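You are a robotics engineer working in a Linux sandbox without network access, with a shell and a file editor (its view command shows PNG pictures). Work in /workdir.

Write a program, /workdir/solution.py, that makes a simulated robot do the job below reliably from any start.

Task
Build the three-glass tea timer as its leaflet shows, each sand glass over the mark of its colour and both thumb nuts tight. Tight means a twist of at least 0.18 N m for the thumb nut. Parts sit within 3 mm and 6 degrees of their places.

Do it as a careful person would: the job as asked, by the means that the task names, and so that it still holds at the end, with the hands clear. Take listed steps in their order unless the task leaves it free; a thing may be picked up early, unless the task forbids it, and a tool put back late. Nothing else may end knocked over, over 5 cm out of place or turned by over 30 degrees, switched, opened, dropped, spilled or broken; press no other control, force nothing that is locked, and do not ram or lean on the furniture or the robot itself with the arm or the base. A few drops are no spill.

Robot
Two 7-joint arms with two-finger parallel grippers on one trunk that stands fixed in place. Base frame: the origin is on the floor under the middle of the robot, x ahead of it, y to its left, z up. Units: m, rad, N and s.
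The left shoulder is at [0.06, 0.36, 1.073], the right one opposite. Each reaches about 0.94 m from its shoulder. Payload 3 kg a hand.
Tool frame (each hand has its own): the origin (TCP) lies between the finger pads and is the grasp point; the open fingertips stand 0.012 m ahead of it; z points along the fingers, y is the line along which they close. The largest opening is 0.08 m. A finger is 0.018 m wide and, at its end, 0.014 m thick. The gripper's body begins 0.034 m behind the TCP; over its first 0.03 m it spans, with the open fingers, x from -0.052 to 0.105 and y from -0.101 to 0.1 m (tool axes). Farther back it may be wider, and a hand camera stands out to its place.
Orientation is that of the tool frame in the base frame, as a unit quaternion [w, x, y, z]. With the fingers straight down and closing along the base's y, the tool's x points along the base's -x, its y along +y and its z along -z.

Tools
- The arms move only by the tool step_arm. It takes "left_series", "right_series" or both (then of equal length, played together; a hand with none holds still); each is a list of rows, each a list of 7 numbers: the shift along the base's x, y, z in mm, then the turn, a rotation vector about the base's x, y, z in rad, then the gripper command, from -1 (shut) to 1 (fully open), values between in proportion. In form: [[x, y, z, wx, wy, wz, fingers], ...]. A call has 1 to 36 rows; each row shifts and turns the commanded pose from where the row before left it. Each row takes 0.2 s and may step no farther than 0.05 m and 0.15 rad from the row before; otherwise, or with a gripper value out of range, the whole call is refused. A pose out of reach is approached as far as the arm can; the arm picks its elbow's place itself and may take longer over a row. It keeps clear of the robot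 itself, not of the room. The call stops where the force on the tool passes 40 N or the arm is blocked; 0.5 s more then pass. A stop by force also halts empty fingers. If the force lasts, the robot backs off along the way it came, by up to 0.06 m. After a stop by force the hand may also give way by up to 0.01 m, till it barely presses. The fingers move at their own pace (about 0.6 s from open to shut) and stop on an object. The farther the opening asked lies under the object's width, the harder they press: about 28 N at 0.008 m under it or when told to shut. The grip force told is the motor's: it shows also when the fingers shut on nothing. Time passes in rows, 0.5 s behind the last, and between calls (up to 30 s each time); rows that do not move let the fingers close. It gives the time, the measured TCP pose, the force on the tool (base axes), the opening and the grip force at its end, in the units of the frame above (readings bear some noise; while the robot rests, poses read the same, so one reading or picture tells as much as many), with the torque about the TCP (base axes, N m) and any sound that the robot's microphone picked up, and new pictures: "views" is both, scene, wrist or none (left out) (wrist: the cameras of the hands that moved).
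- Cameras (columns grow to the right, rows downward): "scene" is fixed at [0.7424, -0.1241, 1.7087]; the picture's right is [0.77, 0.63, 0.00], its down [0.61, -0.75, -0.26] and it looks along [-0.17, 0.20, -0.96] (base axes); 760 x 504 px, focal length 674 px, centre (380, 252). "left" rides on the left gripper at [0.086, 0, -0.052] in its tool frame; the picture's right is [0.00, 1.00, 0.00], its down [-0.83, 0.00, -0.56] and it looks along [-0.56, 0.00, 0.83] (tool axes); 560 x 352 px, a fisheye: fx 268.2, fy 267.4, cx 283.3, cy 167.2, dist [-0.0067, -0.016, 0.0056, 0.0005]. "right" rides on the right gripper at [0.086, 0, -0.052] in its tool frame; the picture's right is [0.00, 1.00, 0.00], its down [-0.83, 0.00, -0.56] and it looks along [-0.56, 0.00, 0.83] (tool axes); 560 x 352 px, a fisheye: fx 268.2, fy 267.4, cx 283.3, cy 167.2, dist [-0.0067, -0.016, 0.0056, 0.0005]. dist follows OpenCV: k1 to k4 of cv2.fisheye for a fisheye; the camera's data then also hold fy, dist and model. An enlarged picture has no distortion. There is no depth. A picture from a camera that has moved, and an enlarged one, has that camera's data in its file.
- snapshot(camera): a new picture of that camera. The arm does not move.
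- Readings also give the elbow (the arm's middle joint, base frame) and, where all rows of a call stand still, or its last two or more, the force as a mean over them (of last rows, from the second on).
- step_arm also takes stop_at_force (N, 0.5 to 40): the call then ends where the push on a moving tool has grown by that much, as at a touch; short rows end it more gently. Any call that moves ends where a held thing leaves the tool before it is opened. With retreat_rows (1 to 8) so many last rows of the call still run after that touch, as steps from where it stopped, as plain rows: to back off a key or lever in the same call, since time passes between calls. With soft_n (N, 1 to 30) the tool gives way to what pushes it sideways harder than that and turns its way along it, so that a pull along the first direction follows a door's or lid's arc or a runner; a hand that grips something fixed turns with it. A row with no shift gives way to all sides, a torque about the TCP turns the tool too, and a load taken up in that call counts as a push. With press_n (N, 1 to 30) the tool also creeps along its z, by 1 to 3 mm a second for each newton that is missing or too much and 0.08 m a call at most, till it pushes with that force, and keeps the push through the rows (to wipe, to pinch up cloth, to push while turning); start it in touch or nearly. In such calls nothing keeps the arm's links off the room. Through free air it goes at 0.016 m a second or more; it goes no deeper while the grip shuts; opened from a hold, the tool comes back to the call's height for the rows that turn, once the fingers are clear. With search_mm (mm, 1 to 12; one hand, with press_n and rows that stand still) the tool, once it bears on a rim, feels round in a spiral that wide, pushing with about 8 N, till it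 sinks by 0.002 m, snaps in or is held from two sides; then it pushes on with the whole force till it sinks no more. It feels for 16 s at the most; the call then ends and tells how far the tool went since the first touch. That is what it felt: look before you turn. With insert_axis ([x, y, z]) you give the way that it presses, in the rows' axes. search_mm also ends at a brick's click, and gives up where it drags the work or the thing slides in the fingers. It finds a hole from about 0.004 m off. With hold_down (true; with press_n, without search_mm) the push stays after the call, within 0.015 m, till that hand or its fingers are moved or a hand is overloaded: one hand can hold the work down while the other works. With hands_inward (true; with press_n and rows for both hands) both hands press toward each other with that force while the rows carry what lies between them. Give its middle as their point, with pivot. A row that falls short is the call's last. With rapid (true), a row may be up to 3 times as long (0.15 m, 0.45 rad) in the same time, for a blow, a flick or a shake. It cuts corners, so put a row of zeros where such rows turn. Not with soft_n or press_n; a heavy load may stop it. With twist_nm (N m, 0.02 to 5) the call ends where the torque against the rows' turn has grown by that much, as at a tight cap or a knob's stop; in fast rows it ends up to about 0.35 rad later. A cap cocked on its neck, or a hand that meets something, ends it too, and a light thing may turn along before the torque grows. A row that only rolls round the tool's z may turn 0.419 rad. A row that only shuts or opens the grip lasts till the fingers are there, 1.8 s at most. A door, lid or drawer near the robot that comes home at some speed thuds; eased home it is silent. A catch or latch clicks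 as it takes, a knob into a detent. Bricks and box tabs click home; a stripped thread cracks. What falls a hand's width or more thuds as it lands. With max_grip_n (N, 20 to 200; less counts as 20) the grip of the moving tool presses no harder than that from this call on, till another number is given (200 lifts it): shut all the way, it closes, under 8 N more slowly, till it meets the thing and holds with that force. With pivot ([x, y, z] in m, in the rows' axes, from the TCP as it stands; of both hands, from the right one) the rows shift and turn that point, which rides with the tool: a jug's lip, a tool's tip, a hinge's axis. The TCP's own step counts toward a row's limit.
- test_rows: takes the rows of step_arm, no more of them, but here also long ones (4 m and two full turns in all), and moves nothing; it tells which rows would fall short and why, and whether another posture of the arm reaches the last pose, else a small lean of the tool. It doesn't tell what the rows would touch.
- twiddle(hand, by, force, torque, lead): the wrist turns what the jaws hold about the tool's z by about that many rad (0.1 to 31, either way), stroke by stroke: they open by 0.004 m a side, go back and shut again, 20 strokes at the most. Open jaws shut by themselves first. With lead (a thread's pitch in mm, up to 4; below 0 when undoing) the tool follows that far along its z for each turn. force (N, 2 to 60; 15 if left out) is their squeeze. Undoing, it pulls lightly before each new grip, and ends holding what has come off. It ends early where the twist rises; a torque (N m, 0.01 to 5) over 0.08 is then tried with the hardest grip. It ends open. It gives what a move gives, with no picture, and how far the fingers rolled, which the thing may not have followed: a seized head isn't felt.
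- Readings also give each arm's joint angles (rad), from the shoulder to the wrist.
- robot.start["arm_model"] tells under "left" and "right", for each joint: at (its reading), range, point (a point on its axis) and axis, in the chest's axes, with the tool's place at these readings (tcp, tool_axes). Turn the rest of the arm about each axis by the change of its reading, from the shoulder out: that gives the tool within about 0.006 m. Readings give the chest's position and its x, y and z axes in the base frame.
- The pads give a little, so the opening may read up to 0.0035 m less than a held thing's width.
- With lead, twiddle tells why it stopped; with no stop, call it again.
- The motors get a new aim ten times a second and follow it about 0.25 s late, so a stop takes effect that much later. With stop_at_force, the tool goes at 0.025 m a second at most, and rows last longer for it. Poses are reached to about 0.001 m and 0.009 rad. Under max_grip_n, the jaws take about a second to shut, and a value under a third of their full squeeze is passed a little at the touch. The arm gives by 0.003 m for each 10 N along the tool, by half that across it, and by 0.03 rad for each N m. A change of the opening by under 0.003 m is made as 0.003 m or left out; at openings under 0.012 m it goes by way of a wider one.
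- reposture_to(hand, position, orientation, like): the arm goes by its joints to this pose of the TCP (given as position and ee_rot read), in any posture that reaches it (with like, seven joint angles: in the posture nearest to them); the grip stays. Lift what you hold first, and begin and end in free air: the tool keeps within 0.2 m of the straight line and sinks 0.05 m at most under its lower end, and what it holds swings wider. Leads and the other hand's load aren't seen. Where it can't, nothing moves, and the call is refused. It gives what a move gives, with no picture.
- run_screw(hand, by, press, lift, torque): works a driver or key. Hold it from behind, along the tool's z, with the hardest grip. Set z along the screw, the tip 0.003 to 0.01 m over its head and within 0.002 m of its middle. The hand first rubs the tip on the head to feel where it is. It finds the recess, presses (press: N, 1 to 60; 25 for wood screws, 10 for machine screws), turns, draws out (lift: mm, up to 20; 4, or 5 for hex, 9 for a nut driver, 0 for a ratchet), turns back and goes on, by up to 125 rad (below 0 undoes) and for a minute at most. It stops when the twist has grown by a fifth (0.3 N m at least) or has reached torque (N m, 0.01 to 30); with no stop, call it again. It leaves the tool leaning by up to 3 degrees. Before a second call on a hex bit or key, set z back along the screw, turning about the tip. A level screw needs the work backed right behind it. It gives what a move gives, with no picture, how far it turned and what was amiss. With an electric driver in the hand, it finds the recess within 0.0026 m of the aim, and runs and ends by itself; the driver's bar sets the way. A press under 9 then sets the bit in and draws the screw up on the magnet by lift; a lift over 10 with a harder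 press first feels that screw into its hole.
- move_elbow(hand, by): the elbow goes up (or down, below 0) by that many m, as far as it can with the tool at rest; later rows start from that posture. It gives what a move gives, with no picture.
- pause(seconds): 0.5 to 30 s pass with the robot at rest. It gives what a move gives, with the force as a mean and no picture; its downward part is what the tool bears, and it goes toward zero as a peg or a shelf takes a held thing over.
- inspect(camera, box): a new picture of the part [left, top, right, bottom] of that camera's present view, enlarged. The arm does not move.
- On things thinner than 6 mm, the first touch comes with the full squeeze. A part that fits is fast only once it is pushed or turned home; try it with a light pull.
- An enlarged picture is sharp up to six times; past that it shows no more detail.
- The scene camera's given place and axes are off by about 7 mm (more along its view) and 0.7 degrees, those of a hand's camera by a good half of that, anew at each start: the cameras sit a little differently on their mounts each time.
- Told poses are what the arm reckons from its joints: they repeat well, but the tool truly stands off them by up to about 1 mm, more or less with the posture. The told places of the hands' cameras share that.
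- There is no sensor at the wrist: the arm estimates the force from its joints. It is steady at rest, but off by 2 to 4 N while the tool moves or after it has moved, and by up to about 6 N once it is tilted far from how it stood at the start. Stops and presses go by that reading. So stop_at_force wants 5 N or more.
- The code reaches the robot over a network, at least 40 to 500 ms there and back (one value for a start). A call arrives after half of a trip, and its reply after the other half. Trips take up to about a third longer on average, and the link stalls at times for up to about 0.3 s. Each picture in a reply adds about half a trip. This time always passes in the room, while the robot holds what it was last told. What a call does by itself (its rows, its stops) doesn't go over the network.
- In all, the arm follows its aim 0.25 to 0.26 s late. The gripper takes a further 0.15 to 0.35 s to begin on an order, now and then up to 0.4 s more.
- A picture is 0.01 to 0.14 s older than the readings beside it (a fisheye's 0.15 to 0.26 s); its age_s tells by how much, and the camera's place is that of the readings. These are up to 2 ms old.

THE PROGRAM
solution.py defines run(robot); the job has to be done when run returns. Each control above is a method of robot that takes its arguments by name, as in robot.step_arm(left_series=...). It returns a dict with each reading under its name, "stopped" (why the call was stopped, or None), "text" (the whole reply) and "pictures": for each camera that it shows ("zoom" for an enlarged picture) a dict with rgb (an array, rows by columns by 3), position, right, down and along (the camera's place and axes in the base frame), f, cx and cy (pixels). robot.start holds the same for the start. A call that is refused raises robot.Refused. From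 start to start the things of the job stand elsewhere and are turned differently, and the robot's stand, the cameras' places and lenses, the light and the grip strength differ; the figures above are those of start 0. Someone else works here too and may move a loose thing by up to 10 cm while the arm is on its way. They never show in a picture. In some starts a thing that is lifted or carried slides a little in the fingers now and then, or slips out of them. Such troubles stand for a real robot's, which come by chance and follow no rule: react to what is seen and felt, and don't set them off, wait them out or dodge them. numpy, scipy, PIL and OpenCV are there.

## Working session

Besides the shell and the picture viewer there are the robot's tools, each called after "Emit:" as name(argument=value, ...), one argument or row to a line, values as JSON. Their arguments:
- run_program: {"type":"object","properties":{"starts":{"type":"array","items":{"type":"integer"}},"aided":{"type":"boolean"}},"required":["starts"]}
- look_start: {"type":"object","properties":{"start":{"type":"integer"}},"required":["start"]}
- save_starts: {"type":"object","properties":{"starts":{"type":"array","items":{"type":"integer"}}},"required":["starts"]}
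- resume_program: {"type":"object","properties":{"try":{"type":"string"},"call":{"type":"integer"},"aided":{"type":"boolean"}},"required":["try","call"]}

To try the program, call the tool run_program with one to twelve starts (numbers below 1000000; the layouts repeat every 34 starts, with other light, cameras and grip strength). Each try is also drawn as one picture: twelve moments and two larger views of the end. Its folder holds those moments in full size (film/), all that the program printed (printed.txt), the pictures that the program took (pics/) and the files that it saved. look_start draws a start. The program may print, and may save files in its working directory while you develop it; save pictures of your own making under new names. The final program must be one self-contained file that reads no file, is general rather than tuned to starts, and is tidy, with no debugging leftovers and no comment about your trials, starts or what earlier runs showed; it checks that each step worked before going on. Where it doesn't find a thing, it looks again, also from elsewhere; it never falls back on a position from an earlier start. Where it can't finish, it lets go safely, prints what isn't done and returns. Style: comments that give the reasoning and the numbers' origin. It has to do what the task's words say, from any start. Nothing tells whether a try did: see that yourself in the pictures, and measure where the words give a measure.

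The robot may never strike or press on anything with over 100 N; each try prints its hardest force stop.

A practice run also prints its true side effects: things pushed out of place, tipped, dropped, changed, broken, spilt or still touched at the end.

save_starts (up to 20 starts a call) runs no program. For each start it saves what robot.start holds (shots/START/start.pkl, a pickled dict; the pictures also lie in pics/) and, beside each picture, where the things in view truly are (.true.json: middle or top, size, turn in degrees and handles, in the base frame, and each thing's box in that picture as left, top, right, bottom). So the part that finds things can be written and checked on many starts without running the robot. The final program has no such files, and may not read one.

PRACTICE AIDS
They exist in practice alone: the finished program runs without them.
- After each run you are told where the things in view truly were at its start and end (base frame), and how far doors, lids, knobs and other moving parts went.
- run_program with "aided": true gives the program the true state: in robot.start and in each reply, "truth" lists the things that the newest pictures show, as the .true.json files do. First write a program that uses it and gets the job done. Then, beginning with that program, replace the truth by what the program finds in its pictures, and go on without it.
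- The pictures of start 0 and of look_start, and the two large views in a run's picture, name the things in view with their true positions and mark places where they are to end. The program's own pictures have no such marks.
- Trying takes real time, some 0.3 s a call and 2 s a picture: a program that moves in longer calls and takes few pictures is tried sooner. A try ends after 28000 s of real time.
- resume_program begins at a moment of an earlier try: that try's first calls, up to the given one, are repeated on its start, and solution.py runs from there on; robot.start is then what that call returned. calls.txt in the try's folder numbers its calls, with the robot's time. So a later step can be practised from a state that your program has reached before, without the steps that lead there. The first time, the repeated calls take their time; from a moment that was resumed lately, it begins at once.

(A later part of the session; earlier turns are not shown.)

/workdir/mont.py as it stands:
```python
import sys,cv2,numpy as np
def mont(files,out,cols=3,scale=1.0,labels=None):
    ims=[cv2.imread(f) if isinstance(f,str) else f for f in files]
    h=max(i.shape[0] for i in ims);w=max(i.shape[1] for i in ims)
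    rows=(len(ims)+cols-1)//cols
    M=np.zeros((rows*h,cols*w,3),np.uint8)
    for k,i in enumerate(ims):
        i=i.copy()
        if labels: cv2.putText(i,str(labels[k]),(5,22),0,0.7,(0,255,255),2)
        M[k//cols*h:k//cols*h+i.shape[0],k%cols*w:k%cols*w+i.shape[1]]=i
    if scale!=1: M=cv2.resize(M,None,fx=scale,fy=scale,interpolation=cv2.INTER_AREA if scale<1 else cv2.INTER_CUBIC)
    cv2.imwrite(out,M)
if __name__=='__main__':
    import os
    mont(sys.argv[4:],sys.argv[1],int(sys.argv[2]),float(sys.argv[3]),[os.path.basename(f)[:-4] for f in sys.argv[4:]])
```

```bash
cd /workdir; cat dev/e_see.py dev/off.py; cat tmp/p2.py
```

```text
# ---------------------------------------------------------------------------- pictures
def ramp(value, low, high):
    return np.clip((value - low) / (high - low), 0, 1)


class View:
    """A hand camera's picture. Projections take in the hand's present calibration."""

    def __init__(self, arm, picture):
        self.arm, self.picture = arm, picture
        self.rgb = picture["rgb"].astype(np.float32)
        self.told_eye = np.array(picture["position"], float)
        axes = np.array([picture["right"], picture["down"], picture["along"]], float)
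        self.told_axes = Rotation.from_matrix(axes).as_matrix()
        # The tool's pose follows from the camera's, which is told with more digits.
        self.tool_R = self.told_axes.T @ CAMERA_AXES
        self.tool_p = self.told_eye - self.tool_R @ CAMERA_AT
        self.opening = arm["width"]
        self.maps = {}

    @property
    def eye(self):
        return self.told_eye + self.arm.camera_error[:3] @ self.told_axes

    @property
    def axes(self):
        return Rotation.from_rotvec(self.arm.camera_error[3:]).as_matrix().T @ self.told_axes

    def pixels(self, points):
        return lens_pixels(self.picture, (points - self.eye) @ self.axes.T)

    def shows(self, pixels, border=2):
        rows, columns = self.rgb.shape[:2]
        u, v = pixels[..., 0], pixels[..., 1]
        return (u > border) & (u < columns - 1 - border) & (v > border) & (v < rows - 1 - border)

    def fingers(self):
        """Both fingers as things that hide others."""
        half = self.opening / 2
        return [Part("finger", self.tool_p + self.tool_R @ [-FINGER_WIDTH / 2, y, FINGERTIP - 0.05], self.tool_R)
                for y in (half, -half - FINGER_DEPTH)]

    def pads(self):
        return Part("pads", self.tool_p, self.tool_R)

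    def at(self, points, stuff):
        """The likeness at the points, and which are in sight: inside the lens's circle (58
        degrees) and ahead of the hand, which fills the picture beyond the fingertips."""
        rays = (points - self.eye) @ self.axes.T
        pixels = lens_pixels(self.picture, rays)
        seen = self.shows(pixels) & (rays[..., 2] > 0.53 * np.linalg.norm(rays, axis=-1)) & (rays[..., 1] < 0.26 * rays[..., 2])
        return sample(self.likeness(stuff), pixels), seen

    def likeness(self, stuff):
        """How much each pixel looks like the stuff, 0 to 1. Colours are taken as log ratios
        to the table's, which takes out the light and the camera's colour cast."""
        if stuff not in self.maps:
            log = np.log((cv2.GaussianBlur(self.rgb, (0, 0), 0.8) + 6) / (self.arm.table_colour + 6))
            self.maps[stuff] = LIKENESS[stuff](
                bright=log[..., :2].mean(axis=2), blue=log[..., 2] - log[..., :2].mean(axis=2),
                green=log[..., 1] - log[..., 0]).astype(np.float32)
        return self.maps[stuff]


def look(arm, points=None, margin=0.012):
    """A new picture from the resting hand: all of it, or enlarged about the points."""
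    arm.call("pause", seconds=0.5)      # the arm lags its aim by 0.25 s, and the picture by as much again
    if points is None:
        view = View(arm, arm.call("snapshot", camera=arm.name)["pictures"][arm.name])
    else:
        rays = ((points - arm.position) @ arm.orientation - CAMERA_AT) @ CAMERA_AXES.T - arm.camera_error[:3]
        pixels = lens_pixels(arm.lens, rays)
        border = (arm.lens["f"] * margin / np.linalg.norm(rays, axis=1))[:, None]
        size = np.array(arm.lens["rgb"].shape[1::-1])
        low, high = np.clip([(pixels - border).min(axis=0), (pixels + border).max(axis=0)], 0, size)
        half = np.maximum((high - low) / 2, 47)      # the picture is sharp up to six times
        middle = np.clip((low + high) / 2, half, size - half)
        box = [int(v) for v in (*(middle - half), *(middle + half))]
        view = View(arm, arm.call("inspect", camera=arm.name, box=box)["pictures"]["zoom"])
    arm.reading_error += view.tool_p - arm.position
    return view


LIKENESS = {
    "table": lambda bright, blue, green: ramp(-np.hypot(blue, 2 * green), -0.3, -0.15) * ramp(bright, -0.9, -0.5),
    "walnut": lambda bright, blue, green: (ramp(0.4 * blue - green - 0.15 * bright, 0.04, 0.3)
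                                           * ramp(-np.abs(blue + 0.05), -0.42, -0.25) * ramp(green, -0.5, -0.35)),
    "paper": lambda bright, blue, green: ramp(bright, -0.45, -0.15) * ramp(blue, 0.14, 0.26),
    "brass": lambda bright, blue, green: ramp(-blue, 0.08, 0.55) * ramp(-np.abs(green), -0.5, -0.3),
    "yellow": lambda bright, blue, green: ramp(-blue, 0.15, 0.8) * ramp(-np.abs(green + 0.05), -0.3, -0.15),
    "red": lambda bright, blue, green: ramp(-green, 0.27, 0.65),
    "green": lambda bright, blue, green: ramp(green, 0.25, 0.6),
    "steel": lambda bright, blue, green: ramp(blue, 0.05, 0.5),
    "black": lambda bright, blue, green: ramp(-bright, -0.2, 1.0) * ramp(blue, 0.03, 0.18),
    "grey": lambda bright, blue, green: ramp(bright, -0.9, -0.2) * ramp(blue, 0.03, 0.18),
    "hole": lambda bright, blue, green: ramp(-bright, 0.0, 2.5),
}


def lens_pixels(lens, rays):
    """Pixels of rays given in camera axes, for a pinhole or an OpenCV fisheye."""
    across = np.maximum(np.hypot(rays[..., 0], rays[..., 1]), 1e-9)
    if lens.get("model") == "fisheye":
        angle = np.arctan2(across, rays[..., 2])
        radius = angle * np.polyval([*lens["dist"][::-1], 1.0], np.minimum(angle, 1.3) ** 2)
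    else:
        radius = across / np.maximum(rays[..., 2], 1e-6)
    focal = np.array([lens["f"], lens.get("fy", lens["f"])])
    # The told centre counts from the picture's corner, array indices from a pixel's middle.
    return rays[..., :2] * (radius / across)[..., None] * focal + [lens["cx"] - 0.5, lens["cy"] - 0.5]


def sample(image, pixels):
    flat = np.clip(pixels, -5, 5000).reshape(-1, 2).astype(np.float32)
    padded = np.resize(flat, (-(-len(flat) // 1024), 1024, 2))      # remap takes only so long a side
    values = cv2.remap(image, padded, None, cv2.INTER_LINEAR, borderMode=cv2.BORDER_REPLICATE)
    return values.reshape(-1, *image.shape[2:])[:len(flat)].reshape(pixels.shape[:-1] + image.shape[2:])


# ---------------------------------------------------------------------------- edge fitting
@dataclass
class Outline:
    """Points along the edges that one solid should show in one view."""
    view: View
    solid: Solid
    points: np.ndarray
    normals: np.ndarray     # outward, in the picture


OUTLINE_STEP = 4.0      # pixels between outline points


def outlines(view, part, others=()):
    eye, axes, found = view.eye, view.axes, []
    for solid in part.solids:
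        corners = part.p + solid.corners @ part.R.T
        rays = (corners - eye) @ axes.T
        # A hole shows only from the side that it opens to, and its rim is tested just off the face.
        opens = (solid.stuff == "hole") * np.sign(solid.middle[2] - part.solids[0].middle[2]) * part.R[:, 2]
        if solid.stuff == "mirror" or rays[:, 2].min() < 0.005 or (opens.any() and opens @ unit(eye - corners[0]) < 0.25):
            continue
        flat = rays[:, :2] / rays[:, 2:]
        order = cv2.convexHull(flat.astype(np.float32), returnPoints=False)[:, 0]
        order = np.r_[order, order[0]]
        run = np.r_[0, np.cumsum(np.linalg.norm(np.diff(flat[order], axis=0), axis=1))]
        at = np.arange(0, run[-1], OUTLINE_STEP / view.picture["f"])
        side = np.searchsorted(run, at, side="right") - 1
        a, b = corners[order[side]], corners[order[side + 1]]
        points = a + (b - a) * ((at - run[side]) / (run[side + 1] - run[side]))[:, None]
        pixels = view.pixels(points)
        along = unit(view.pixels(points + 1e-4 * unit(b - a)) - pixels)
        keep = view.shows(pixels, 5) & ~part.hides(eye, points + 0.002 * opens, but=solid)
        for other in [*others, *view.fingers()] if part.kind != "pads" else ():
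            keep &= ~other.hides(eye, points)
        if keep.any():
            found.append(Outline(view, solid, points[keep], along[keep, ::-1] * [1, -1]))
    return found


def pixel_gradient(view, points, normals):
    """How far an edge moves along its normal, in pixels, for a shift of its point."""
    pixels = view.pixels(points)
    return np.stack([((view.pixels(points + 1e-4 * axis) - pixels) * normals).sum(axis=1) / 1e-4
                     for axis in np.eye(3)], axis=1)


def find_edges(outline, reach):
    """For each outline point: how far out along the normal the picture's edge lies, in
    pixels, and how sure that is (0 to 1)."""
    view, normals = outline.view, outline.normals
    offsets = np.arange(-int(reach) - 3, int(reach) + 4)
    line = view.pixels(outline.points)[:, None] + offsets[:, None] * normals[:, None]
    band = line[None] + np.array([-1.5, 0, 1.5])[:, None, None, None] * (normals[:, None, ::-1] * [1, -1])
    colour = sample(view.rgb, band).mean(axis=0)
    like = sample(view.likeness(outline.solid.stuff), band).mean(axis=0)
    step = np.linalg.norm(colour[:, 2:] - colour[:, :-2], axis=2) / (colour.mean(axis=(1, 2)) + 20)[:, None]
    # An edge of the part has its stuff on the inner side only.
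    fall = like[:, :-6] - like[:, 6:]
    peaks = (step[:, 2:-2] >= step[:, 1:-3]) & (step[:, 2:-2] > step[:, 3:-1])
    merit = peaks * ramp(fall, 0.02, 0.3) * ramp(step[:, 2:-2], 0.02, 0.3)
    best = np.argmax(merit * np.exp(-0.5 * (offsets[3:-3] / (0.8 * reach)) ** 2), axis=1)
    rows = np.arange(len(best))
    before, at, after = (step[rows, best + 1 + k] for k in range(3))
    between = np.clip(0.5 * (before - after) / np.minimum(before - 2 * at + after, -1e-6), -0.5, 0.5)
    return offsets[3:-3][best] + between, merit[rows, best]


@dataclass
class Edges:
    """Found edges as linear equations: direction . shift of the point = offset."""
    points: np.ndarray
    directions: np.ndarray
    offsets: np.ndarray
    weights: np.ndarray
    lengths: np.ndarray     # how much outline each point stands for
    sharp: np.ndarray       # whether a clear edge lies right on it

    @classmethod
    def of(cls, outline, reach):
        gradient = pixel_gradient(outline.view, outline.points, outline.normals)
        scale = np.linalg.norm(gradient, axis=1)
        offsets, merit = find_edges(outline, max(reach * np.median(scale), 2.0))
        lengths = OUTLINE_STEP / scale
        # An edge is good to 0.2 mm or 0.4 px, and errors hang together over some 5 mm.
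        weights = merit * np.minimum(lengths / 0.005, 1) / (0.0002 ** 2 + (0.4 / scale) ** 2)
        sharp = (merit > 0.08) & (np.abs(offsets) < np.hypot(0.0007 * scale, 0.8))
        return cls(outline.points, gradient / scale[:, None], offsets / scale, weights, lengths, sharp)

    def rates(self, pivot, frame):
        """How the offsets answer to shifts along and turns about the frame's axes."""
        return np.c_[self.directions @ frame, np.cross(self.points - pivot, self.directions) @ frame]


def robust_step(rates, edges, so_far, spread, reach):
    """Least squares step with a prior about the start; edges that don't agree lose their say."""
    rates = np.vstack(rates) * spread
    offsets, weights = (np.concatenate([getattr(e, name) for e in edges]) for name in ("offsets", "weights"))
    step = np.zeros(len(spread))
    for scale in reach * np.array([1.0, 0.5, 0.3, 0.3]):
        w = weights / (1 + ((offsets - rates @ step) / scale) ** 2) ** 2
        step = np.linalg.solve(rates.T @ (rates * w[:, None]) + np.eye(len(spread)),
                               rates.T @ (w * offsets) - so_far / np.maximum(spread, 1e-9))
    return step * spread


def moved(parts, change, pivot, frame):
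    """The parts after a shift and a turn about the pivot, both given in the frame's axes."""
    turn = Rotation.from_rotvec(frame @ change[3:]).as_matrix()
    return [replace(part, p=pivot + turn @ (part.p - pivot) + frame @ change[:3], R=turn @ part.R) for part in parts]


def all_outlines(views, parts, others):
    return [outline for view in views for part in parts
            for outline in outlines(view, part, [*others, *(q for q in parts if q is not part)])]


def search(views, parts, spread, others, pivot, frame):
    """Of many changes drawn from the spread, the one that has the most of each stuff just inside
    its outline and the least just outside. Each round draws closer about the best so far."""
    best, draws = np.zeros(6), np.random.default_rng(0).standard_normal((5, 400, 6))
    draws[:, 0] = 0
    for narrowing, draw in zip((1.0, 0.8, 0.45, 0.25, 0.12), draws):
        changes = draw * spread * narrowing
        turns = Rotation.from_rotvec(changes[:, 3:] @ frame.T).as_matrix()
        centre, tolerance = pivot + frame @ best[:3], max(0.6 * narrowing * spread[:3].max(), 0.0007)
        score, count = np.zeros(len(changes)), 1
        for outline in all_outlines(views, moved(parts, best, pivot, frame), others):
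            points, normals, view = outline.points[::3], outline.normals[::3], outline.view
            pixels = view.pixels(centre + (points - centre) @ turns.transpose(0, 2, 1) + (changes[:, :3] @ frame.T)[:, None])
            gap = max(min(tolerance, outline.solid.size / 4) * view.picture["f"] / np.linalg.norm(points[0] - view.eye), 1.5)
            like = view.likeness(outline.solid.stuff)
            across = normals * gap * np.resize([1.0, 0.3, 0.6], (len(points), 1))       # mixed, so the score has a peak
            score += np.maximum(sample(like, pixels - across) - sample(like, pixels + across), 0).sum(axis=1)
            count += len(points)
        unlikely = (((best + changes) / np.maximum(spread, 1e-9)) ** 2).sum(axis=1)
        best = best + changes[np.argmax(score / count - 0.004 * unlikely)]
    return best


def sharpness(edges):
    """The share of the expected outline that the pictures bear out."""
    return sum(e.lengths @ e.sharp for e in edges) / (sum(e.lengths.sum() for e in edges) + 0.004)


def fit(views, parts, spread, others=(), pivot=None, frame=np.eye(3)):
    """Move the parts as one body till their outlines lie on the pictures' edges. The spread
    (mm, then degrees, in the frame's axes) says how far off they may be. Gives the moved
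    parts and the share of their outline that was found."""
    spread = np.r_[np.multiply(spread[:3], 0.001), np.radians(spread[3:])]
    pivot = parts[0].middle if pivot is None else pivot
    change, edges = search(views, parts, spread, others, pivot, frame), []
    for reach in (0.003, 0.0015, 0.001, 0.001):
        edges = [Edges.of(outline, reach) for outline in all_outlines(views, moved(parts, change, pivot, frame), others)]
        if edges:
            rates = [e.rates(pivot + frame @ change[:3], frame) for e in edges]
            change = change + robust_step(rates, edges, change, spread, reach)
    return moved(parts, change, pivot, frame), sharpness(edges)


def evidence(views, part, others):
    """The length of outline that the pictures bear out, less the length that they don't. Unlike
    the share, it favours the guess that explains more."""
    edges = [Edges.of(outline, 0.001) for outline in all_outlines(views, [part], others)]
    return sum(e.lengths @ (2 * e.sharp - 1) for e in edges)


def calibrate(arm, views, base):
    """Find how the camera truly sits on the hand, from pictures of the shut pads and of the base
    from several sides. Gives the base and the share of the outlines that was found."""
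    arm.camera_error = np.zeros(6)
    first = views[0]
    [pads], _ = fit([first], [first.pads()], (5, 5, 5, 0, 0, 0))
    arm.camera_error[:3] = first.told_axes @ (first.tool_p - pads.p)
    [base], _ = fit(views, [base], (8, 8, 8, 0, 0, 4))
    # The base's place and yaw, then the mount: told to be off by about 4 mm and 0.4 degrees.
    spread = np.r_[0.01, 0.01, 0.01, 0, 0, 0.1, [0.005] * 3, [0.008] * 3]
    edges = []
    for reach in (0.004, 0.003, 0.002, 0.001, 0.001):
        edges, rates = [], []
        for view in views:
            for part, moves in ((base, 1), (view.pads(), 0)):
                for outline in outlines(view, part):
                    edges.append(Edges.of(outline, reach))
                    rates.append(np.c_[moves * edges[-1].rates(base.p, np.eye(3)),
                                       -edges[-1].rates(view.eye, view.told_axes.T)])
        step = robust_step(rates, edges, np.r_[np.zeros(6), arm.camera_error], spread, reach)
        [base] = moved([base], step[:6], base.p, np.eye(3))
        arm.camera_error = arm.camera_error + step[6:]
    return base, sharpness(edges)
"""offline helpers"""
import pickle, glob, json, sys, os, numpy as np, cv2
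sys.path.insert(0,'/workdir')
from mont import mont
np.set_printoptions(suppress=True,precision=4,linewidth=220)
MODS=[m for m in ['a_head','b_arm','c_parts','d_bench','e_see','f_find','g_plan','h_job'] if os.path.exists(f'/workdir/dev/{m}.py')]
for _m in MODS: exec(compile(open(f'/workdir/dev/{_m}.py').read(),_m,'exec'))
class FakeArm:
    def __init__(s,name): s.name=name; s.camera_error=np.zeros(6); s.table_colour=None; s.w=0.08
    def __getitem__(s,k): return s.w
def draw(view,parts,scale=1,others=(),gamma=0.7,col=(0,255,0)):
    im=(np.clip(view.rgb[:,:,::-1]/255,0,1)**gamma*255).astype(np.uint8).copy()
    im=cv2.resize(im,None,fx=scale,fy=scale,interpolation=cv2.INTER_CUBIC)
    for p in parts:
        for o in outlines(view,p,[q for q in list(parts)+list(others) if q is not p]):
            for u in view.pixels(o.points): cv2.circle(im,tuple(np.round(((u+.5)*scale-.5)*16).astype(int)),12,col,-1,cv2.LINE_AA,4)
    return im
def table_colour(pics):
    px=np.vstack([p['rgb'][::3,::3].reshape(-1,3) for p in pics]).astype(float)+6
    l=np.log(px); a=l[:,0]-l[:,1]; b=l[:,1]-l[:,2]
    ok=(b>0.15)&(a>0.1)&(px.sum(1)>np.median(px.sum(1)))
    return np.median(px[ok],axis=0)-6
def load11(s):
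    d=pickle.load(open(f'/workdir/runs/011_start{s}/data.pkl','rb'))
    arms={h:FakeArm(h) for h in ('left','right')}; V={}
    for h,a in arms.items(): a.table_colour=table_colour([v['pic'] for v in d['views'] if v['hand']==h and v['tag']=='survey'])
    for v in d['views']:
        a=arms[v['hand']]; a.w=v['st'][v['hand']+'_width']; V.setdefault((v['tag'],v['hand']),[]).append(View(a,v['pic']))
    return d['truth'],arms,V
def calib_truth(arm,views,base,lock=(0.01,0.01,0,0,0,0.1)):
    spread=np.r_[lock,[0.005]*3,[0.008]*3]
    for reach in (0.01,0.008,0.006,0.004,0.003,0.002,0.001,0.001,0.001):
        edges,rates=[],[]
        for view in views:
            for o in outlines(view,base):
                edges.append(Edges.of(o,reach)); rates.append(np.c_[edges[-1].rates(base.p,np.eye(3)),-edges[-1].rates(view.eye,view.told_axes.T)])
        step=robust_step(rates,edges,np.r_[np.zeros(6),arm.camera_error],spread,reach)
        [base]=moved([base],step[:6],base.p,np.eye(3)); arm.camera_error=arm.camera_error+step[6:]
    return base,sharpness(edges)
def plane_pic(view,origin,ex,ey,rx,ry,step,gamma=0.7):
    X,Y=np.meshgrid(np.arange(rx[0],rx[1]+1e-9,step),np.arange(ry[0],ry[1]+1e-9,step))
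    P=origin+X[...,None]*ex+Y[...,None]*ey
    return sample(view.rgb,view.pixels(P)),X,Y
S15=[34,37,41,46,52,56,57,62,66,67]
def truth_parts(T):
    K={'timer base':('base',''),'timer pillar':('pillar',''),'timer top bar':('bar',''),'thumb nut':('nut',''),'red sand glass':('glass','red'),'green sand glass':('glass','green'),'yellow sand glass':('glass','yellow')}
    out=[]
    for t in T:
        if t['name'] in K:
            k,c=K[t['name']]; p=Part(k,np.array([*t['centre'][:2],0.73+HOLDER_LIFT.get(k,0)]),turn_z(t['yaw']),c)
            if not any(q.name==p.name and flat_distance(q.p,p.p)<0.01 for q in out): out.append(p)
    return out
def load15(s,cal=True):
    d=pickle.load(open(f'/workdir/runs/015_start{s}/data.pkl','rb'))
    arms={h:FakeArm(h) for h in ('left','right')}; V={}
    for h,a in arms.items(): a.table_colour=table_colour([v['pic'] for v in d['views'] if v['hand']==h and v['tag']=='survey'])
    for v in d['views']:
        a=arms[v['hand']]; a.w=v['st'][v['hand']+'_width']; V.setdefault((v['tag'],v['hand']),[]).append(View(a,v['pic']))
    f=f'/workdir/tmp/cal{s}.pkl'
    if cal and os.path.exists(f):
        for h,e in pickle.load(open(f,'rb')).items(): arms[h].camera_error=e
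    return d['truth'],truth_parts(d['truth']),arms,V
def mkview(d):
    a=FakeArm(d['hand']); a.camera_error=d['err']; a.table_colour=d['col']; a.w=d['w']
    pic=dict(d['pic'])
    if pic['rgb'].ndim<3: pic['rgb']=cv2.imdecode(pic['rgb'],1)
    return View(a,pic)
def loadfit(f):
    d=pickle.load(open(f,'rb')); return mkview(d),d
def loadsurvey(f):
    d=pickle.load(open(f,'rb')); P=lambda L:[Part(*q) for q in L]
    return [mkview(v) for v in d['views']],d,P(d['timer']),P(d['fixtures']),P(d['loose'])
def loadbench(f):
    V,d,T,F,L=loadsurvey(f)
    return V,Bench(d['table'],d['on_table'],T[0],d['marks'],tuple(Seat(*s) for s in d['filled']),tuple(L),tuple(F),d['clutter'])
exec(open('/workdir/dev/off.py').read())
sys.path.insert(0,'/workdir/dev'); from truthlib import merged
import time
class R0:
    def __init__(s,i): s.start=pickle.load(open(f'/workdir/shots/{i}/start.pkl','rb'))
def true_bench(i):
    T=merged(i); P=truth_parts(T); base=[p for p in P if p.kind=='base'][0]; loose=[p for p in P if p is not base]
    fx=list(holders_under(loose,0.73)); cl=[]
    on=np.zeros(GRID.shape[:2],np.uint8)
    for t in T:
        if t['name']=='leaflet':
            R=turn_z(t['yaw']); fx.append(Part('leaflet',np.array([*t['centre'][:2],0.73])-R[:,1]*0.193/2,R))
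        if 'bottle' in t['name']: cl+=[ring(0.02,z)[::4]+[*t['centre'][:2],0] for z in np.linspace(.75,.855,5)]
    xs=[p.p[0] for p in P]; ys=[p.p[1] for p in P]
    if i in (12,26,28): on[(GRID[...,0]>0.52)&(GRID[...,0]<0.88)]=1
    else: on[(GRID[...,0]>min(xs)-0.03)&(GRID[...,1]>min(ys)-0.03)&(GRID[...,1]<0.4)]=1
    return Bench(0.73,on,base,loose=tuple(loose),fixtures=tuple(fx),clutter=np.vstack(cl) if cl else np.zeros((0,3)))
def fm(m): return 'X' if m.arm is None else f"{m.arm.name[0]}{m.part.kind[:2]}{'' if m.seat else '>'}"+(f"/{m.place.tilt:.0f}" if m.place.tilt else '')+(f'@{m.load.middle[0]*1000:.0f}' if m.part.kind=='bar' and abs(m.load.middle[0])>0.015 else '')+f":{m.cost:.1f}"
if __name__=='__main__':
  for i in map(int,sys.argv[1:]) if len(sys.argv)>1 else range(34):
    r=R0(i); arms=[Arm(r,'left'),Arm(r,'right')]; pl=Planner(arms); arms[0].strength=arms[1].strength=25; pl.active=arms[0]; b=true_bench(i); t=time.time()
    if len(b.loose)<8: print(i,'missing',[p.name for p in b.loose])
    m=pl.base_move(b); t1=time.time()-t; o=f'{i:2d} {t1:.0f}s '
    if m: o+=fm(m)+f'({m.target.p[0]:.2f},{m.target.p[1]:.2f},{m.target.yaw:.0f}) '; b=m.done_on(b)
    while b.empty_seats():
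        m=pl.step(b)[0]; o+=fm(m)+' '
        if m.arm is None: break
        b=m.done_on(b); pl.active=m.arm
    print(o,[bool(pl.side_view(b,s)) for s in (-1,1)],flush=True)
```

```bash
cd /workdir; ls runs | tail -20; for s in 0 34 102 170; do echo == $s; grep -E "take_stock|holder|G |stop|twiddle|press_on" runs/021_start$s/log.txt | cut -c1-190 | awk 'NR<4 || /B |P1|P2|P3|fast|slow|twid|stop|loosened|press/' | head -48; done 2>&1 | head -120
```

```text
018_start70
018_start9
019_start0
019_start1
019_start15
019_start27
019_start3
019_start4
019_start70
019_start9
020_start0
020_start102
020_start136
020_start170
020_start34
020_start68
021_start0
021_start102
021_start170
021_start34
== 0
[0 #0] > take_stock 
[90 #59] take_stock ([22.1, 19.7], []) cpu 14
[167 #106]    stop left [0.6183, 0.0848, 0.938] [0.2, -1.1, 1.1] stopped in row 5 (left hand): the force on the tool changed by as much
[207 #130]    stop left [0.6237, 0.021, 0.8478] [-0.2, 0.1, 1.8] stopped in row 4 (left hand): the force on the tool changed by as much
[209 #132]    stop left [0.6236, 0.0207, 0.8473] [0.2, -0.2, 2.0] stopped in row 2 (left hand): the force on the tool changed by as much
[244 #157]    stop left [0.6186, 0.0849, 0.8702] [-1.8, -0.7, 1.9] stopped in row 6 (left hand): the force on the tool changed by as much
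[246 #159]    stop left [0.6192, 0.085, 0.8703] [-0.8, -0.1, 1.0] stopped in row 3 (left hand): the force on the tool changed by as much
[462 #337] G B hand -99 F0 -1.79 F -0.99 T -0.130 Ml 0.08 Mr 0.15 Fl [-1.0, 0.0, 2.2] z 0.8648 g 27.6 rel 79.0 nz 0.8560 byaw -94.0
[466 #340] G B hand -124 F0 -1.61 F -1.21 T -0.159 Ml 0.17 Mr 0.12 Fl [-0.5, -1.2, 2.0] z 0.8649 g 28.4 rel 77.0 nz 0.8560 byaw -94.0
[470 #341] G B rest hand -124 F0 -1.21 F -0.90 T -0.119 Ml 0.15 Mr 0.13 Fl [-0.7, -1.5, 1.9] z 0.8649 g 27.9 
[474 #345] G loosened hand -94 F0 1.52 F 0.71 T 0.094 Ml -0.1 Mr 0.09 Fl [-1.5, 0.1, 3.4] z 0.8649 g 28.2 rel 96.0 nz 0.8560 byaw -91.0
[487 #354] press_on_nut 15.3 of 15 z 0.8661 
[488 #356] G P15 pressed hand 64 F0 -0.30 F -0.40 T -0.053 Ml 0.0 Mr 0.04 Fl [-4.5, 2.3, 15.9] z 0.866 g 28.2 rel 95.0 nz 0.8560 byaw -91.0
[492 #359] G P15 hand 39 F0 -1.69 F -1.40 T -0.185 Ml 0.08 Mr 0.05 Fl [-0.6, 1.1, 13.7] z 0.8641 g 27.8 rel 93.0 nz 0.8560 byaw -94.0
[496 #362] G P15 hand 14 F0 -2.20 F -1.61 T -0.212 Ml 0.07 Mr 0.06 Fl [-2.3, 0.3, 13.9] z 0.864 g 28.1 rel 72.0 nz 0.8560 byaw -95.0
[500 #365] G P15 hand -11 F0 -2.71 F -2.41 T -0.318 Ml 0.03 Mr 0.04 Fl [-0.4, 0.5, 10.6] z 0.8639 g 28.1 rel 51.0 nz 0.8560 byaw -95.0
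[504 #368] G P15 hand -36 F0 -2.91 F -2.51 T -0.331 Ml 0.17 Mr 0.05 Fl [1.6, 0.8, 12.4] z 0.864 g 28.2 rel 46.0 nz 0.8560 byaw -95.0
[506 #370]    stop left [0.6213, 0.0854, 0.8602] [-0.5, -0.3, 0.8] stopped in row 3 (left hand): the force on the tool passed its limit a
[517 #379] G loosened hand 94 F0 0.91 F -0.30 T -0.040 Ml 0.11 Mr 0.11 Fl [-1.0, -1.3, 0.7] z 0.8642 g 28.4 rel 48.0 nz 0.8560 byaw -91.0
[530 #390] press_on_nut 21.6 of 23 z 0.8646 
[532 #392] G P23 pressed hand 64 F0 0.00 F 0.00 T 0.000 Ml 0.01 Mr 0.11 Fl [-5.3, 3.4, 23.6] z 0.8643 g 28.4 rel 48.0 nz 0.8560 byaw -92.0
[536 #395] G P23 hand 39 F0 -1.50 F -0.80 T -0.106 Ml 0.14 Mr 0.11 Fl [-4.2, 2.3, 20.7] z 0.8639 g 28.1 rel 48.0 nz 0.8560 byaw -96.0
[537 #396]    stop left [0.6217, 0.0847, 0.8642] [-0.1, 0.9, 2.4] stopped in row 5 (left hand): the force on the tool passed its limit a
[539 #398] G P23 hand 29 F0 0.49 F 0.49 T 0.065 Ml -0.03 Mr 0.0 Fl [-0.2, 0.6, 1.7] z 0.8642 g 28.3 rel 47.0 nz 0.8560 byaw -96.0
[543 #401] G P23 hand 4 F0 -1.70 F -0.90 T -0.118 Ml 0.04 Mr 0.05 Fl [0.0, 0.8, 2.0] z 0.864 g 27.8 rel 45.0 nz 0.8560 byaw -98.0
[547 #404] G P23 hand -21 F0 0.80 F 1.10 T 0.145 Ml -0.01 Mr 0.11 Fl [-0.5, 0.2, 1.3] z 0.8643 g 22.3 rel 45.0 nz 0.8560 byaw -104.0
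== 34
[0 #0] > take_stock 
[85 #59] take_stock ([34.9, 33.4], []) cpu 14
[131 #81]    stop left [0.6267, -0.0454, 0.8294] [-0.4, 0.3, 2.4] stopped in row 21 (left hand): the force on the tool changed by as muc
[133 #83]    stop left [0.6268, -0.0457, 0.8294] [-1.0, 0.7, 1.4] stopped in row 2 (left hand): the force on the tool changed by as much
[313 #195]    stop left [0.6203, 0.0818, 0.8691] [-1.6, -0.1, 0.1] stopped in row 6 (left hand): the force on the tool changed by as much
[315 #197]    stop left [0.6203, 0.0819, 0.8691] [-0.8, 0.6, -1.6] stopped in row 4 (left hand): the force on the tool changed by as much
[519 #368] G B hand -100 F0 -1.70 F -0.99 T -0.131 Ml 0.02 Mr 0.23 Fl [-0.9, -0.9, 0.9] z 0.8649 g 43.9 rel 74.0 nz 0.8560 byaw -95.0
[523 #371] G B hand -125 F0 -2.02 F -1.24 T -0.164 Ml 0.14 Mr 0.21 Fl [0.5, -0.8, -0.3] z 0.8648 g 44.1 rel 55.0 nz 0.8560 byaw -95.0
[526 #372] G B rest hand -125 F0 -1.24 F -0.94 T -0.124 Ml 0.12 Mr 0.23 Fl [0.3, -0.7, -0.3] z 0.8648 g 43.8 
[530 #376] G loosened hand -95 F0 2.15 F 1.12 T 0.148 Ml -0.03 Mr 0.25 Fl [-0.6, -0.6, -0.2] z 0.8649 g 44.3 rel 75.0 nz 0.8560 byaw -93.0
[544 #387] press_on_nut 13.6 of 15 z 0.8656 
[546 #389] G P15 pressed hand 63 F0 0.21 F -0.11 T -0.014 Ml -0.01 Mr 0.21 Fl [-4.7, 2.3, 14.6] z 0.8656 g 44.4 rel 75.0 nz 0.8560 byaw -93.0
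[549 #392] G P15 hand 38 F0 -1.78 F -1.07 T -0.141 Ml -0.02 Mr 0.15 Fl [-0.7, -0.4, 9.4] z 0.8637 g 44.1 rel 65.0 nz 0.8560 byaw -96.0
[553 #395] G P15 hand 13 F0 -2.29 F -1.38 T -0.183 Ml 0.16 Mr 0.15 Fl [0.9, -2.5, 8.7] z 0.8636 g 44.2 rel 47.0 nz 0.8560 byaw -96.0
[557 #398] G P15 hand -12 F0 -2.01 F -1.49 T -0.197 Ml 0.09 Mr 0.14 Fl [-2.7, -1.2, 9.2] z 0.8638 g 44.3 rel 35.0 nz 0.8560 byaw -96.0
[560 #401] G P15 hand -37 F0 -2.46 F -1.58 T -0.208 Ml -0.09 Mr 0.15 Fl [-0.2, -1.6, 10.4] z 0.8638 g 44.2 rel 32.0 nz 0.8560 byaw -96.0
[573 #412] G loosened hand 93 F0 1.81 F 0.93 T 0.123 Ml -0.14 Mr 0.12 Fl [-1.7, 0.1, 2.1] z 0.864 g 43.8 rel 38.0 nz 0.8560 byaw -93.0
[585 #423]    stop left [0.6194, 0.078, 0.864] [-0.6, -0.6, 0.7] stopped (left hand): the force on the tool passed its limit at 40 N (t
[588 #425] press_on_nut 23.8 of 23 z 0.8638 
[590 #427] G P23 pressed hand 63 F0 0.27 F 0.06 T 0.008 Ml -0.08 Mr 0.12 Fl [-6.7, 4.0, 23.6] z 0.8637 g 44.5 rel 39.0 nz 0.8560 byaw -93.0
[590 #428]    stop left [0.6226, 0.0774, 0.8639] [-1.5, 0.0, 2.9] stopped in row 2 (left hand): the force on the tool passed its limit a
[592 #430] G P23 hand 62 F0 0.49 F 0.48 T 0.064 Ml 0.15 Mr 0.23 Fl [-0.6, -1.0, 2.6] z 0.8639 g 44.3 rel 39.0 nz 0.8560 byaw -94.0
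[596 #433] G P23 hand 37 F0 -1.87 F -0.16 T -0.021 Ml 0.1 Mr 0.24 Fl [1.1, -1.7, 1.0] z 0.8639 g 44.1 rel 35.0 nz 0.8560 byaw -96.0
[600 #436] G P23 hand 12 F0 -0.99 F -0.36 T -0.048 Ml 0.0 Mr 0.2 Fl [1.3, -2.8, 1.8] z 0.8638 g 43.3 rel 33.0 nz 0.8560 byaw -96.0
[603 #439] G P23 hand -13 F0 -2.17 F -1.14 T -0.150 Ml 0.11 Mr 0.11 Fl [0.9, -2.1, 2.3] z 0.8637 g 44.2 rel 31.0 nz 0.8560 byaw -97.0
[614 #447] G loosened hand 93 F0 1.98 F 0.52 T 0.069 Ml -0.16 Mr 0.06 Fl [-0.5, 0.2, -0.2] z 0.8648 g 43.6 rel 34.0 nz 0.8560 byaw -93.0
[629 #460] press_on_nut 29.3 of 30 z 0.8638 
[630 #461]    stop left [0.6213, 0.0779, 0.8639] [-1.6, -0.6, 0.5] stopped (left hand): the force on the tool passed its limit at 40 N (t
[630 #462] G P30 pressed hand 63 F0 0.11 F 1.42 T 0.187 Ml -0.26 Mr 0.07 Fl [-1.6, -0.6, 0.5] z 0.8639 g 43.5 rel 35.0 nz 0.8560 byaw -94.0
[633 #465] G P30 hand 38 F0 -1.73 F -0.57 T -0.076 Ml 0.03 Mr -0.01 Fl [1.3, -1.7, 1.8] z 0.864 g 44.3 rel 32.0 nz 0.8560 byaw -96.0
[637 #468] G P30 hand 13 F0 -1.54 F -0.51 T -0.067 Ml -0.05 Mr -0.01 Fl [-0.5, -1.7, 1.5] z 0.8637 g 43.5 rel 31.0 nz 0.8560 byaw -97.0
[638 #469]    stop left [0.6214, 0.0791, 0.8641] [-2.1, 2.2, 1.2] stopped in row 2 (left hand): the force on the tool passed its limit a
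[640 #471] G P30 hand 13 F0 0.02 F -0.08 T -0.010 Ml -0.18 Mr -0.02 Fl [-1.6, 2.0, -0.7] z 0.864 g 43.9 rel 31.0 nz 0.8560 byaw -97.0
[643 #474] G P30 hand -12 F0 -3.11 F -2.08 T -0.275 Ml 0.2 Mr -0.01 Fl [1.2, 2.2, -0.4] z 0.8637 g 43.8 rel 29.0 nz 0.8560 byaw -99.0
[656 #485] G loosened hand 93 F0 2.86 F 1.40 T 0.185 Ml -0.29 Mr -0.04 Fl [-1.8, 0.8, -2.7] z 0.8649 g 44.4 rel 39.0 nz 0.8570 byaw -93.0
[667 #494]    stop left [0.618, 0.0776, 0.8644] [-0.2, -0.4, -0.6] stopped in row 6 (left hand): the held thing left the tool; the comman
[668 #496] G fast hand -57 F0 -1.03 F -0.91 T -0.120 Ml 0.05 Mr -0.12 Fl [-0.4, -0.6, -0.5] z 0.8645 g 30.7 rel 25.0 nz 0.8560 byaw -102.0
[672 #500] G loosened hand -27 F0 -1.03 F -0.92 T -0.121 Ml -0.16 Mr -0.13 Fl [-2.1, 0.3, 0.2] z 0.8653 g 30.7 rel 25.0 nz 0.8560 byaw -102.0
== 102
[0 #0] > take_stock 
[97 #59] take_stock ([27.8, 27.8], []) cpu 14
[146 #81]    stop left [0.6266, -0.0463, 0.8303] [-0.7, 0.3, 0.7] stopped in row 21 (left hand): the force on the tool changed by as muc
[148 #83]    stop left [0.6267, -0.0463, 0.8303] [-1.5, 0.8, -0.8] stopped in row 2 (left hand): the force on the tool changed by as much
[261 #155]    stop left [0.6175, 0.0814, 0.8693] [-0.8, 1.6, 0.7] stopped in row 6 (left hand): the force on the tool changed by as much
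[263 #157]    stop left [0.6177, 0.0812, 0.8696] [-0.6, 0.5, 0.5] stopped in row 4 (left hand): the force on the tool changed by as much
[497 #330] G B hand -100 F0 -1.89 F -0.60 T -0.079 Ml -0.06 Mr -0.07 Fl [0.9, 0.3, 0.7] z 0.8655 g 36.0 rel 73.0 nz 0.8560 byaw -89.0
[501 #333] G B hand -125 F0 -0.89 F -0.20 T -0.027 Ml -0.1 Mr -0.07 Fl [0.2, -0.2, -1.0] z 0.8655 g 36.1 rel 67.0 nz 0.8560 byaw -89.0
[505 #334] G B rest hand -125 F0 -0.20 F -0.20 T -0.027 Ml -0.11 Mr -0.08 Fl [0.0, -0.2, -1.0] z 0.8655 g 36.5 
[510 #338] G loosened hand -95 F0 1.10 F 0.60 T 0.080 Ml -0.24 Mr -0.05 Fl [-1.5, 0.9, -0.1] z 0.8652 g 35.8 rel 89.0 nz 0.8560 byaw -86.0
[525 #349] press_on_nut 16.0 of 15 z 0.8673 
[527 #351] G P15 pressed hand 63 F0 0.21 F -0.19 T -0.024 Ml -0.13 Mr -0.1 Fl [-3.6, 3.9, 13.5] z 0.8673 g 35.9 rel 89.0 nz 0.8560 byaw -86.0
[531 #354] G P15 hand 38 F0 -1.68 F -1.37 T -0.181 Ml 0.12 Mr -0.12 Fl [-1.2, 1.9, 9.5] z 0.8642 g 36.0 rel 87.0 nz 0.8560 byaw -89.0
[535 #357] G P15 hand 13 F0 -2.76 F -1.37 T -0.181 Ml -0.06 Mr -0.11 Fl [-2.0, -0.1, 9.7] z 0.8642 g 36.1 rel 67.0 nz 0.8560 byaw -89.0
[539 #360] G P15 hand -12 F0 -2.79 F -1.67 T -0.220 Ml 0.03 Mr -0.07 Fl [-0.5, 1.3, 8.3] z 0.8642 g 35.5 rel 56.0 nz 0.8560 byaw -90.0
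[544 #363] G P15 hand -37 F0 -2.03 F -1.57 T -0.207 Ml 0.06 Mr -0.08 Fl [-1.5, 3.0, 9.3] z 0.8641 g 36.3 rel 55.0 nz 0.8560 byaw -90.0
[557 #374] G loosened hand 93 F0 2.85 F 2.03 T 0.268 Ml -0.11 Mr -0.01 Fl [-0.3, 1.7, 2.3] z 0.8642 g 35.7 rel 66.0 nz 0.8560 byaw -85.0
[572 #386]    stop left [0.6155, 0.0774, 0.8642] [0.2, 1.6, 0.2] stopped in row 1 (left hand): the force on the tool passed its limit a
[577 #389] press_on_nut 25.0 of 23 z 0.8642 
[578 #391] G P23 pressed hand 64 F0 0.51 F -0.18 T -0.023 Ml -0.17 Mr -0.01 Fl [-9.3, 6.3, 24.9] z 0.8642 g 36.3 rel 67.0 nz 0.8560 byaw -86.0
[580 #392]    stop left [0.6177, 0.0783, 0.8643] [-1.7, 0.6, 0.6] stopped in row 1 (left hand): the force on the tool passed its limit a
[581 #394] G P23 hand 63 F0 -0.07 F 0.54 T 0.071 Ml -0.14 Mr 0.1 Fl [-0.7, 0.6, -0.8] z 0.8642 g 36.2 rel 68.0 nz 0.8560 byaw -87.0
[585 #397] G P23 hand 38 F0 -1.76 F -0.57 T -0.075 Ml 0.07 Mr 0.05 Fl [0.6, 0.6, -0.6] z 0.8643 g 36.1 rel 63.0 nz 0.8560 byaw -90.0
[590 #400] G P23 hand 13 F0 -1.64 F -1.25 T -0.166 Ml 0.02 Mr 0.04 Fl [-0.2, 1.1, -0.5] z 0.8644 g 36.2 rel 61.0 nz 0.8560 byaw -90.0
[594 #403] G P23 hand -12 F0 -2.32 F -1.28 T -0.169 Ml 0.04 Mr 0.06 Fl [0.4, 2.1, -0.8] z 0.8643 g 35.9 rel 58.0 nz 0.8560 byaw -92.0
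[609 #414] G loosened hand 93 F0 0.10 F -0.19 T -0.024 Ml -0.05 Mr 0.08 Fl [-0.3, -0.5, -0.5] z 0.8648 g 35.9 rel 69.0 nz 0.8560 byaw -86.0
[626 #427] press_on_nut 29.3 of 30 z 0.8642 
[628 #429] G P30 pressed hand 63 F0 -0.20 F 0.00 T 0.000 Ml -0.1 Mr 0.09 Fl [-8.1, 6.4, 29.7] z 0.8642 g 36.2 rel 69.0 nz 0.8560 byaw -87.0
[630 #430]    stop left [0.6165, 0.0766, 0.8642] [-2.6, 0.9, 2.2] stopped in row 4 (left hand): the force on the tool passed its limit a
[632 #432] G P30 hand 57 F0 0.09 F -0.00 T -0.001 Ml 0.06 Mr 0.11 Fl [-2.9, 1.5, 2.7] z 0.8642 g 36.3 rel 69.0 nz 0.8560 byaw -87.0
[636 #435] G P30 hand 32 F0 -2.17 F -1.08 T -0.143 Ml 0.1 Mr 0.08 Fl [-0.4, 0.6, -0.1] z 0.8645 g 36.3 rel 62.0 nz 0.8560 byaw -91.0
[640 #438] G P30 hand 7 F0 -2.24 F -1.78 T -0.234 Ml 0.06 Mr 0.1 Fl [1.7, 3.7, 1.3] z 0.8642 g 36.1 rel 60.0 nz 0.8560 byaw -92.0
[644 #441] G P30 hand -18 F0 -0.70 F -0.60 T -0.080 Ml -0.04 Mr 0.0 Fl [-0.3, 2.6, 2.4] z 0.8641 g 36.4 rel 60.0 nz 0.8560 byaw -94.0
== 170
[0 #0] > take_stock 
[87 #59] take_stock ([32.0, 21.2], []) cpu 14
[166 #103]    stop left [0.6179, 0.0843, 0.8297] [0.3, 0.2, 0.8] stopped in row 21 (left hand): the force on the tool changed by as muc
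[204 #131]    stop left [0.6232, 0.0214, 0.8454] [-1.5, 0.2, 2.4] stopped in row 4 (left hand): the force on the tool changed by as much
[237 #156]    stop left [0.6193, 0.0851, 0.8699] [0.0, 0.9, 2.0] stopped in row 6 (left hand): the force on the tool changed by as much
[240 #158]    stop left [0.6186, 0.0844, 0.8699] [-0.4, 2.1, 1.1] stopped in row 4 (left hand): the force on the tool changed by as much
[452 #334] G B hand -99 F0 -2.29 F -1.19 T -0.157 Ml 0.09 Mr -0.25 Fl [-1.1, 0.2, 0.9] z 0.8647 g 42.7 rel 61.0 nz 0.8560 byaw -88.0
[456 #337] G B hand -124 F0 -2.68 F -1.67 T -0.221 Ml 0.06 Mr -0.27 Fl [-0.1, 1.5, -1.1] z 0.8647 g 43.2 rel 44.0 nz 0.8560 byaw -89.0
[460 #338] G B rest hand -124 F0 -1.67 F -1.38 T -0.182 Ml 0.04 Mr -0.26 Fl [-0.2, 1.5, -1.0] z 0.8647 g 43.3 
[465 #342] G loosened hand -94 F0 1.41 F 0.49 T 0.065 Ml 0.02 Mr -0.31 Fl [-0.6, 0.7, -1.7] z 0.8653 g 43.1 rel 70.0 nz 0.8560 byaw -86.0
[479 #353] press_on_nut 15.1 of 15 z 0.8661 
[481 #355] G P15 pressed hand 64 F0 0.19 F -0.01 T -0.001 Ml -0.02 Mr -0.32 Fl [-1.9, 4.5, 14.4] z 0.8661 g 42.9 rel 69.0 nz 0.8560 byaw -86.0
[485 #358] G P15 hand 39 F0 -2.37 F -1.67 T -0.220 Ml 0.1 Mr -0.31 Fl [-1.8, 2.3, 12.8] z 0.8649 g 42.8 rel 59.0 nz 0.8560 byaw -89.0
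[488 #361] G P15 hand 14 F0 -2.86 F -2.19 T -0.289 Ml 0.27 Mr -0.31 Fl [-1.5, 4.5, 12.3] z 0.864 g 43.5 rel 42.0 nz 0.8560 byaw -90.0
[492 #364] G P15 hand -11 F0 -3.72 F -2.93 T -0.386 Ml 0.49 Mr -0.31 Fl [1.3, 4.2, 8.5] z 0.8637 g 42.4 rel 19.0 nz 0.8560 byaw -90.0
[496 #367] G P15 hand -36 F0 -2.84 F -2.56 T -0.339 Ml 0.15 Mr -0.28 Fl [3.4, 4.9, 8.0] z 0.8638 g 43.2 rel 5.0 nz 0.8560 byaw -90.0
[508 #378] G loosened hand 94 F0 2.63 F 1.60 T 0.212 Ml 0.02 Mr -0.42 Fl [-1.1, 1.7, 1.7] z 0.8638 g 43.2 rel 32.0 nz 0.8560 byaw -85.0
[521 #389] press_on_nut 23.9 of 23 z 0.8647 
[523 #391] G P23 pressed hand 64 F0 -0.19 F -0.39 T -0.052 Ml -0.09 Mr -0.41 Fl [-6.1, 4.1, 23.4] z 0.8647 g 43.2 rel 32.0 nz 0.8560 byaw -86.0
```

```bash
cd /workdir; ls runs | sed 's/_start.*//' | sort | uniq -c | tr '\n' ' '; echo; grep -iE "not where|not in the fingers|slipped|moved|dropped|left the tool|Looking again" runs/01[2-9]*/printed.txt runs/02*/printed.txt | cut -c1-170 | head -70; ls runs/019_start3 | head -30
```

```text
      1 003       1 004       1 005       1 006       1 007       1 008       1 009       1 010       4 011       3 012       3 013       2 014      10 015       4 016      12 017      12 018       8 019       6 020       4 021 
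runs/016_start0/printed.txt:[117] Looking again: the pillar is not in the fingers.
runs/016_start0/printed.txt:[182] Looking again: the pillar is not in the fingers.
runs/016_start0/printed.txt:[273] Looking again: no pillar is to be seen within reach.
runs/016_start0/printed.txt:[302] Looking again: no pillar is to be seen within reach.
runs/016_start0/printed.txt:[343] Looking again: no pillar is to be seen within reach.
runs/016_start0/printed.txt:[396] Looking again: no pillar is to be seen within reach.
runs/016_start0/printed.txt:[447] Looking again: no pillar is to be seen within reach.
runs/016_start0/printed.txt:[489] Looking again: no pillar is to be seen within reach.
runs/016_start0/printed.txt:[542] Looking again: no pillar is to be seen within reach.
runs/016_start1/printed.txt:[379] Looking again: the nut is not in the fingers.
runs/016_start1/printed.txt:[1241] Looking again: the nut is not where it was.
runs/016_start1/printed.txt:[1591] Looking again: the nut is not in the fingers.
runs/016_start1/printed.txt:[1814] Looking again: the nut is not in the fingers.
runs/016_start1/printed.txt:[1846] Looking again: no nut is to be seen within reach.
runs/016_start1/printed.txt:[1893] Looking again: no nut is to be seen within reach.
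runs/016_start1/printed.txt:[1941] Looking again: no nut is to be seen within reach.
runs/016_start1/printed.txt:[1988] Looking again: no nut is to be seen within reach.
runs/016_start1/printed.txt:[2034] Looking again: no nut is to be seen within reach.
runs/016_start27/printed.txt:[430] Looking again: the nut is not in the fingers.
runs/016_start27/printed.txt:[819] Looking again: the timer is not where it was.
runs/016_start27/printed.txt:[1627] Looking again: the left hand did not get where it should (stopped in row 3 (left hand): the arm was blocked; the commanded pose is now
runs/016_start27/printed.txt:[1933] Looking again: the nut is not in the fingers.
runs/016_start27/printed.txt:[1963] Looking again: no nut is to be seen within reach.
runs/016_start27/printed.txt:[2014] Looking again: no nut is to be seen within reach.
runs/016_start27/printed.txt:[2066] Looking again: no nut is to be seen within reach.
runs/016_start27/printed.txt:[2121] Looking again: no nut is to be seen within reach.
runs/016_start27/printed.txt:[2174] Looking again: no nut is to be seen within reach.
runs/016_start4/printed.txt:[224] Looking again: the colour marks could not be read.
runs/016_start4/printed.txt:[290] Looking again: the colour marks could not be read.
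runs/016_start4/printed.txt:[356] Looking again: the left hand did not get where it should (out of reach).
runs/016_start4/printed.txt:Refused: row 1 steps farther than a row can; nothing moved
runs/018_start3/printed.txt:[214] Looking again: the bar was not caught.
runs/018_start3/printed.txt:[272] Looking again: the right hand did not get where it should (out of reach).
runs/018_start3/printed.txt:[316] Looking again: the left hand did not get where it should (out of reach).
runs/018_start3/printed.txt:[392] Looking again: the bar is not in its seat.
runs/018_start70/printed.txt:[527] Looking again: the timer is not where it was.
runs/019_start1/printed.txt:[636] Looking again: no nut is to be seen within reach.
runs/019_start1/printed.txt:[673] Looking again: no nut is to be seen within reach.
runs/019_start1/printed.txt:[730] Looking again: no nut is to be seen within reach.
runs/019_start1/printed.txt:[791] Looking again: no nut is to be seen within reach.
runs/019_start1/printed.txt:[853] Looking again: no nut is to be seen within reach.
runs/019_start1/printed.txt:[915] Looking again: no nut is to be seen within reach.
runs/019_start1/printed.txt:[977] Looking again: no nut is to be seen within reach.
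runs/019_start1/printed.txt:[1038] Looking again: no nut is to be seen within reach.
runs/019_start1/printed.txt:[1099] Looking again: no nut is to be seen within reach.
runs/019_start1/printed.txt:[1162] Looking again: no nut is to be seen within reach.
runs/019_start1/printed.txt:[1222] Looking again: no nut is to be seen within reach.
runs/019_start1/printed.txt:[1284] Looking again: no nut is to be seen within reach.
runs/019_start15/printed.txt:[1242] Looking again: the timer is not where it was.
runs/019_start27/printed.txt:[208] Looking again: the pillar is not in the fingers.
runs/019_start3/printed.txt:[136] Looking again: the base is not in the fingers.
runs/020_start0/printed.txt:[216] Looking again: no nut is to be seen within reach.
runs/020_start0/printed.txt:[253] Looking again: no nut is to be seen within reach.
runs/020_start0/printed.txt:[304] Looking again: the base is not to be seen.
runs/020_start0/printed.txt:[344] Looking again: the base is not to be seen.
runs/020_start0/printed.txt:[388] Looking again: no nut is to be seen within reach.
runs/020_start0/printed.txt:[438] Looking again: no nut is to be seen within reach.
runs/020_start0/printed.txt:[490] Looking again: the base is not to be seen.
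runs/020_start0/printed.txt:[532] Looking again: no nut is to be seen within reach.
runs/020_start0/printed.txt:[581] Looking again: the base is not to be seen.
runs/020_start0/printed.txt:[624] Looking again: no nut is to be seen within reach.
runs/020_start0/printed.txt:[674] Looking again: the base is not to be seen.
runs/020_start0/printed.txt:[717] Looking again: the base is not to be seen.
runs/020_start0/printed.txt:[760] Looking again: the base is not to be seen.
runs/020_start0/printed.txt:[803] Looking again: no nut is to be seen within reach.
runs/020_start0/printed.txt:[851] Looking again: the base is not to be seen.
runs/020_start102/printed.txt:[237] Looking again: no nut is to be seen within reach.
runs/020_start102/printed.txt:[278] Looking again: no nut is to be seen within reach.
runs/020_start102/printed.txt:[330] Looking again: the base is not to be seen.
runs/020_start102/printed.txt:[376] Looking again: the base is not to be seen.
calls.txt
film
film.png
fit001.jpg
fit001.pkl
log.txt
map1.png
pics
printed.txt
solution.py
survey1.pkl
survey1_0.jpg
survey1_1.jpg
survey1_2.jpg
survey1_3.jpg
survey1_4.jpg
survey1_5.jpg
```

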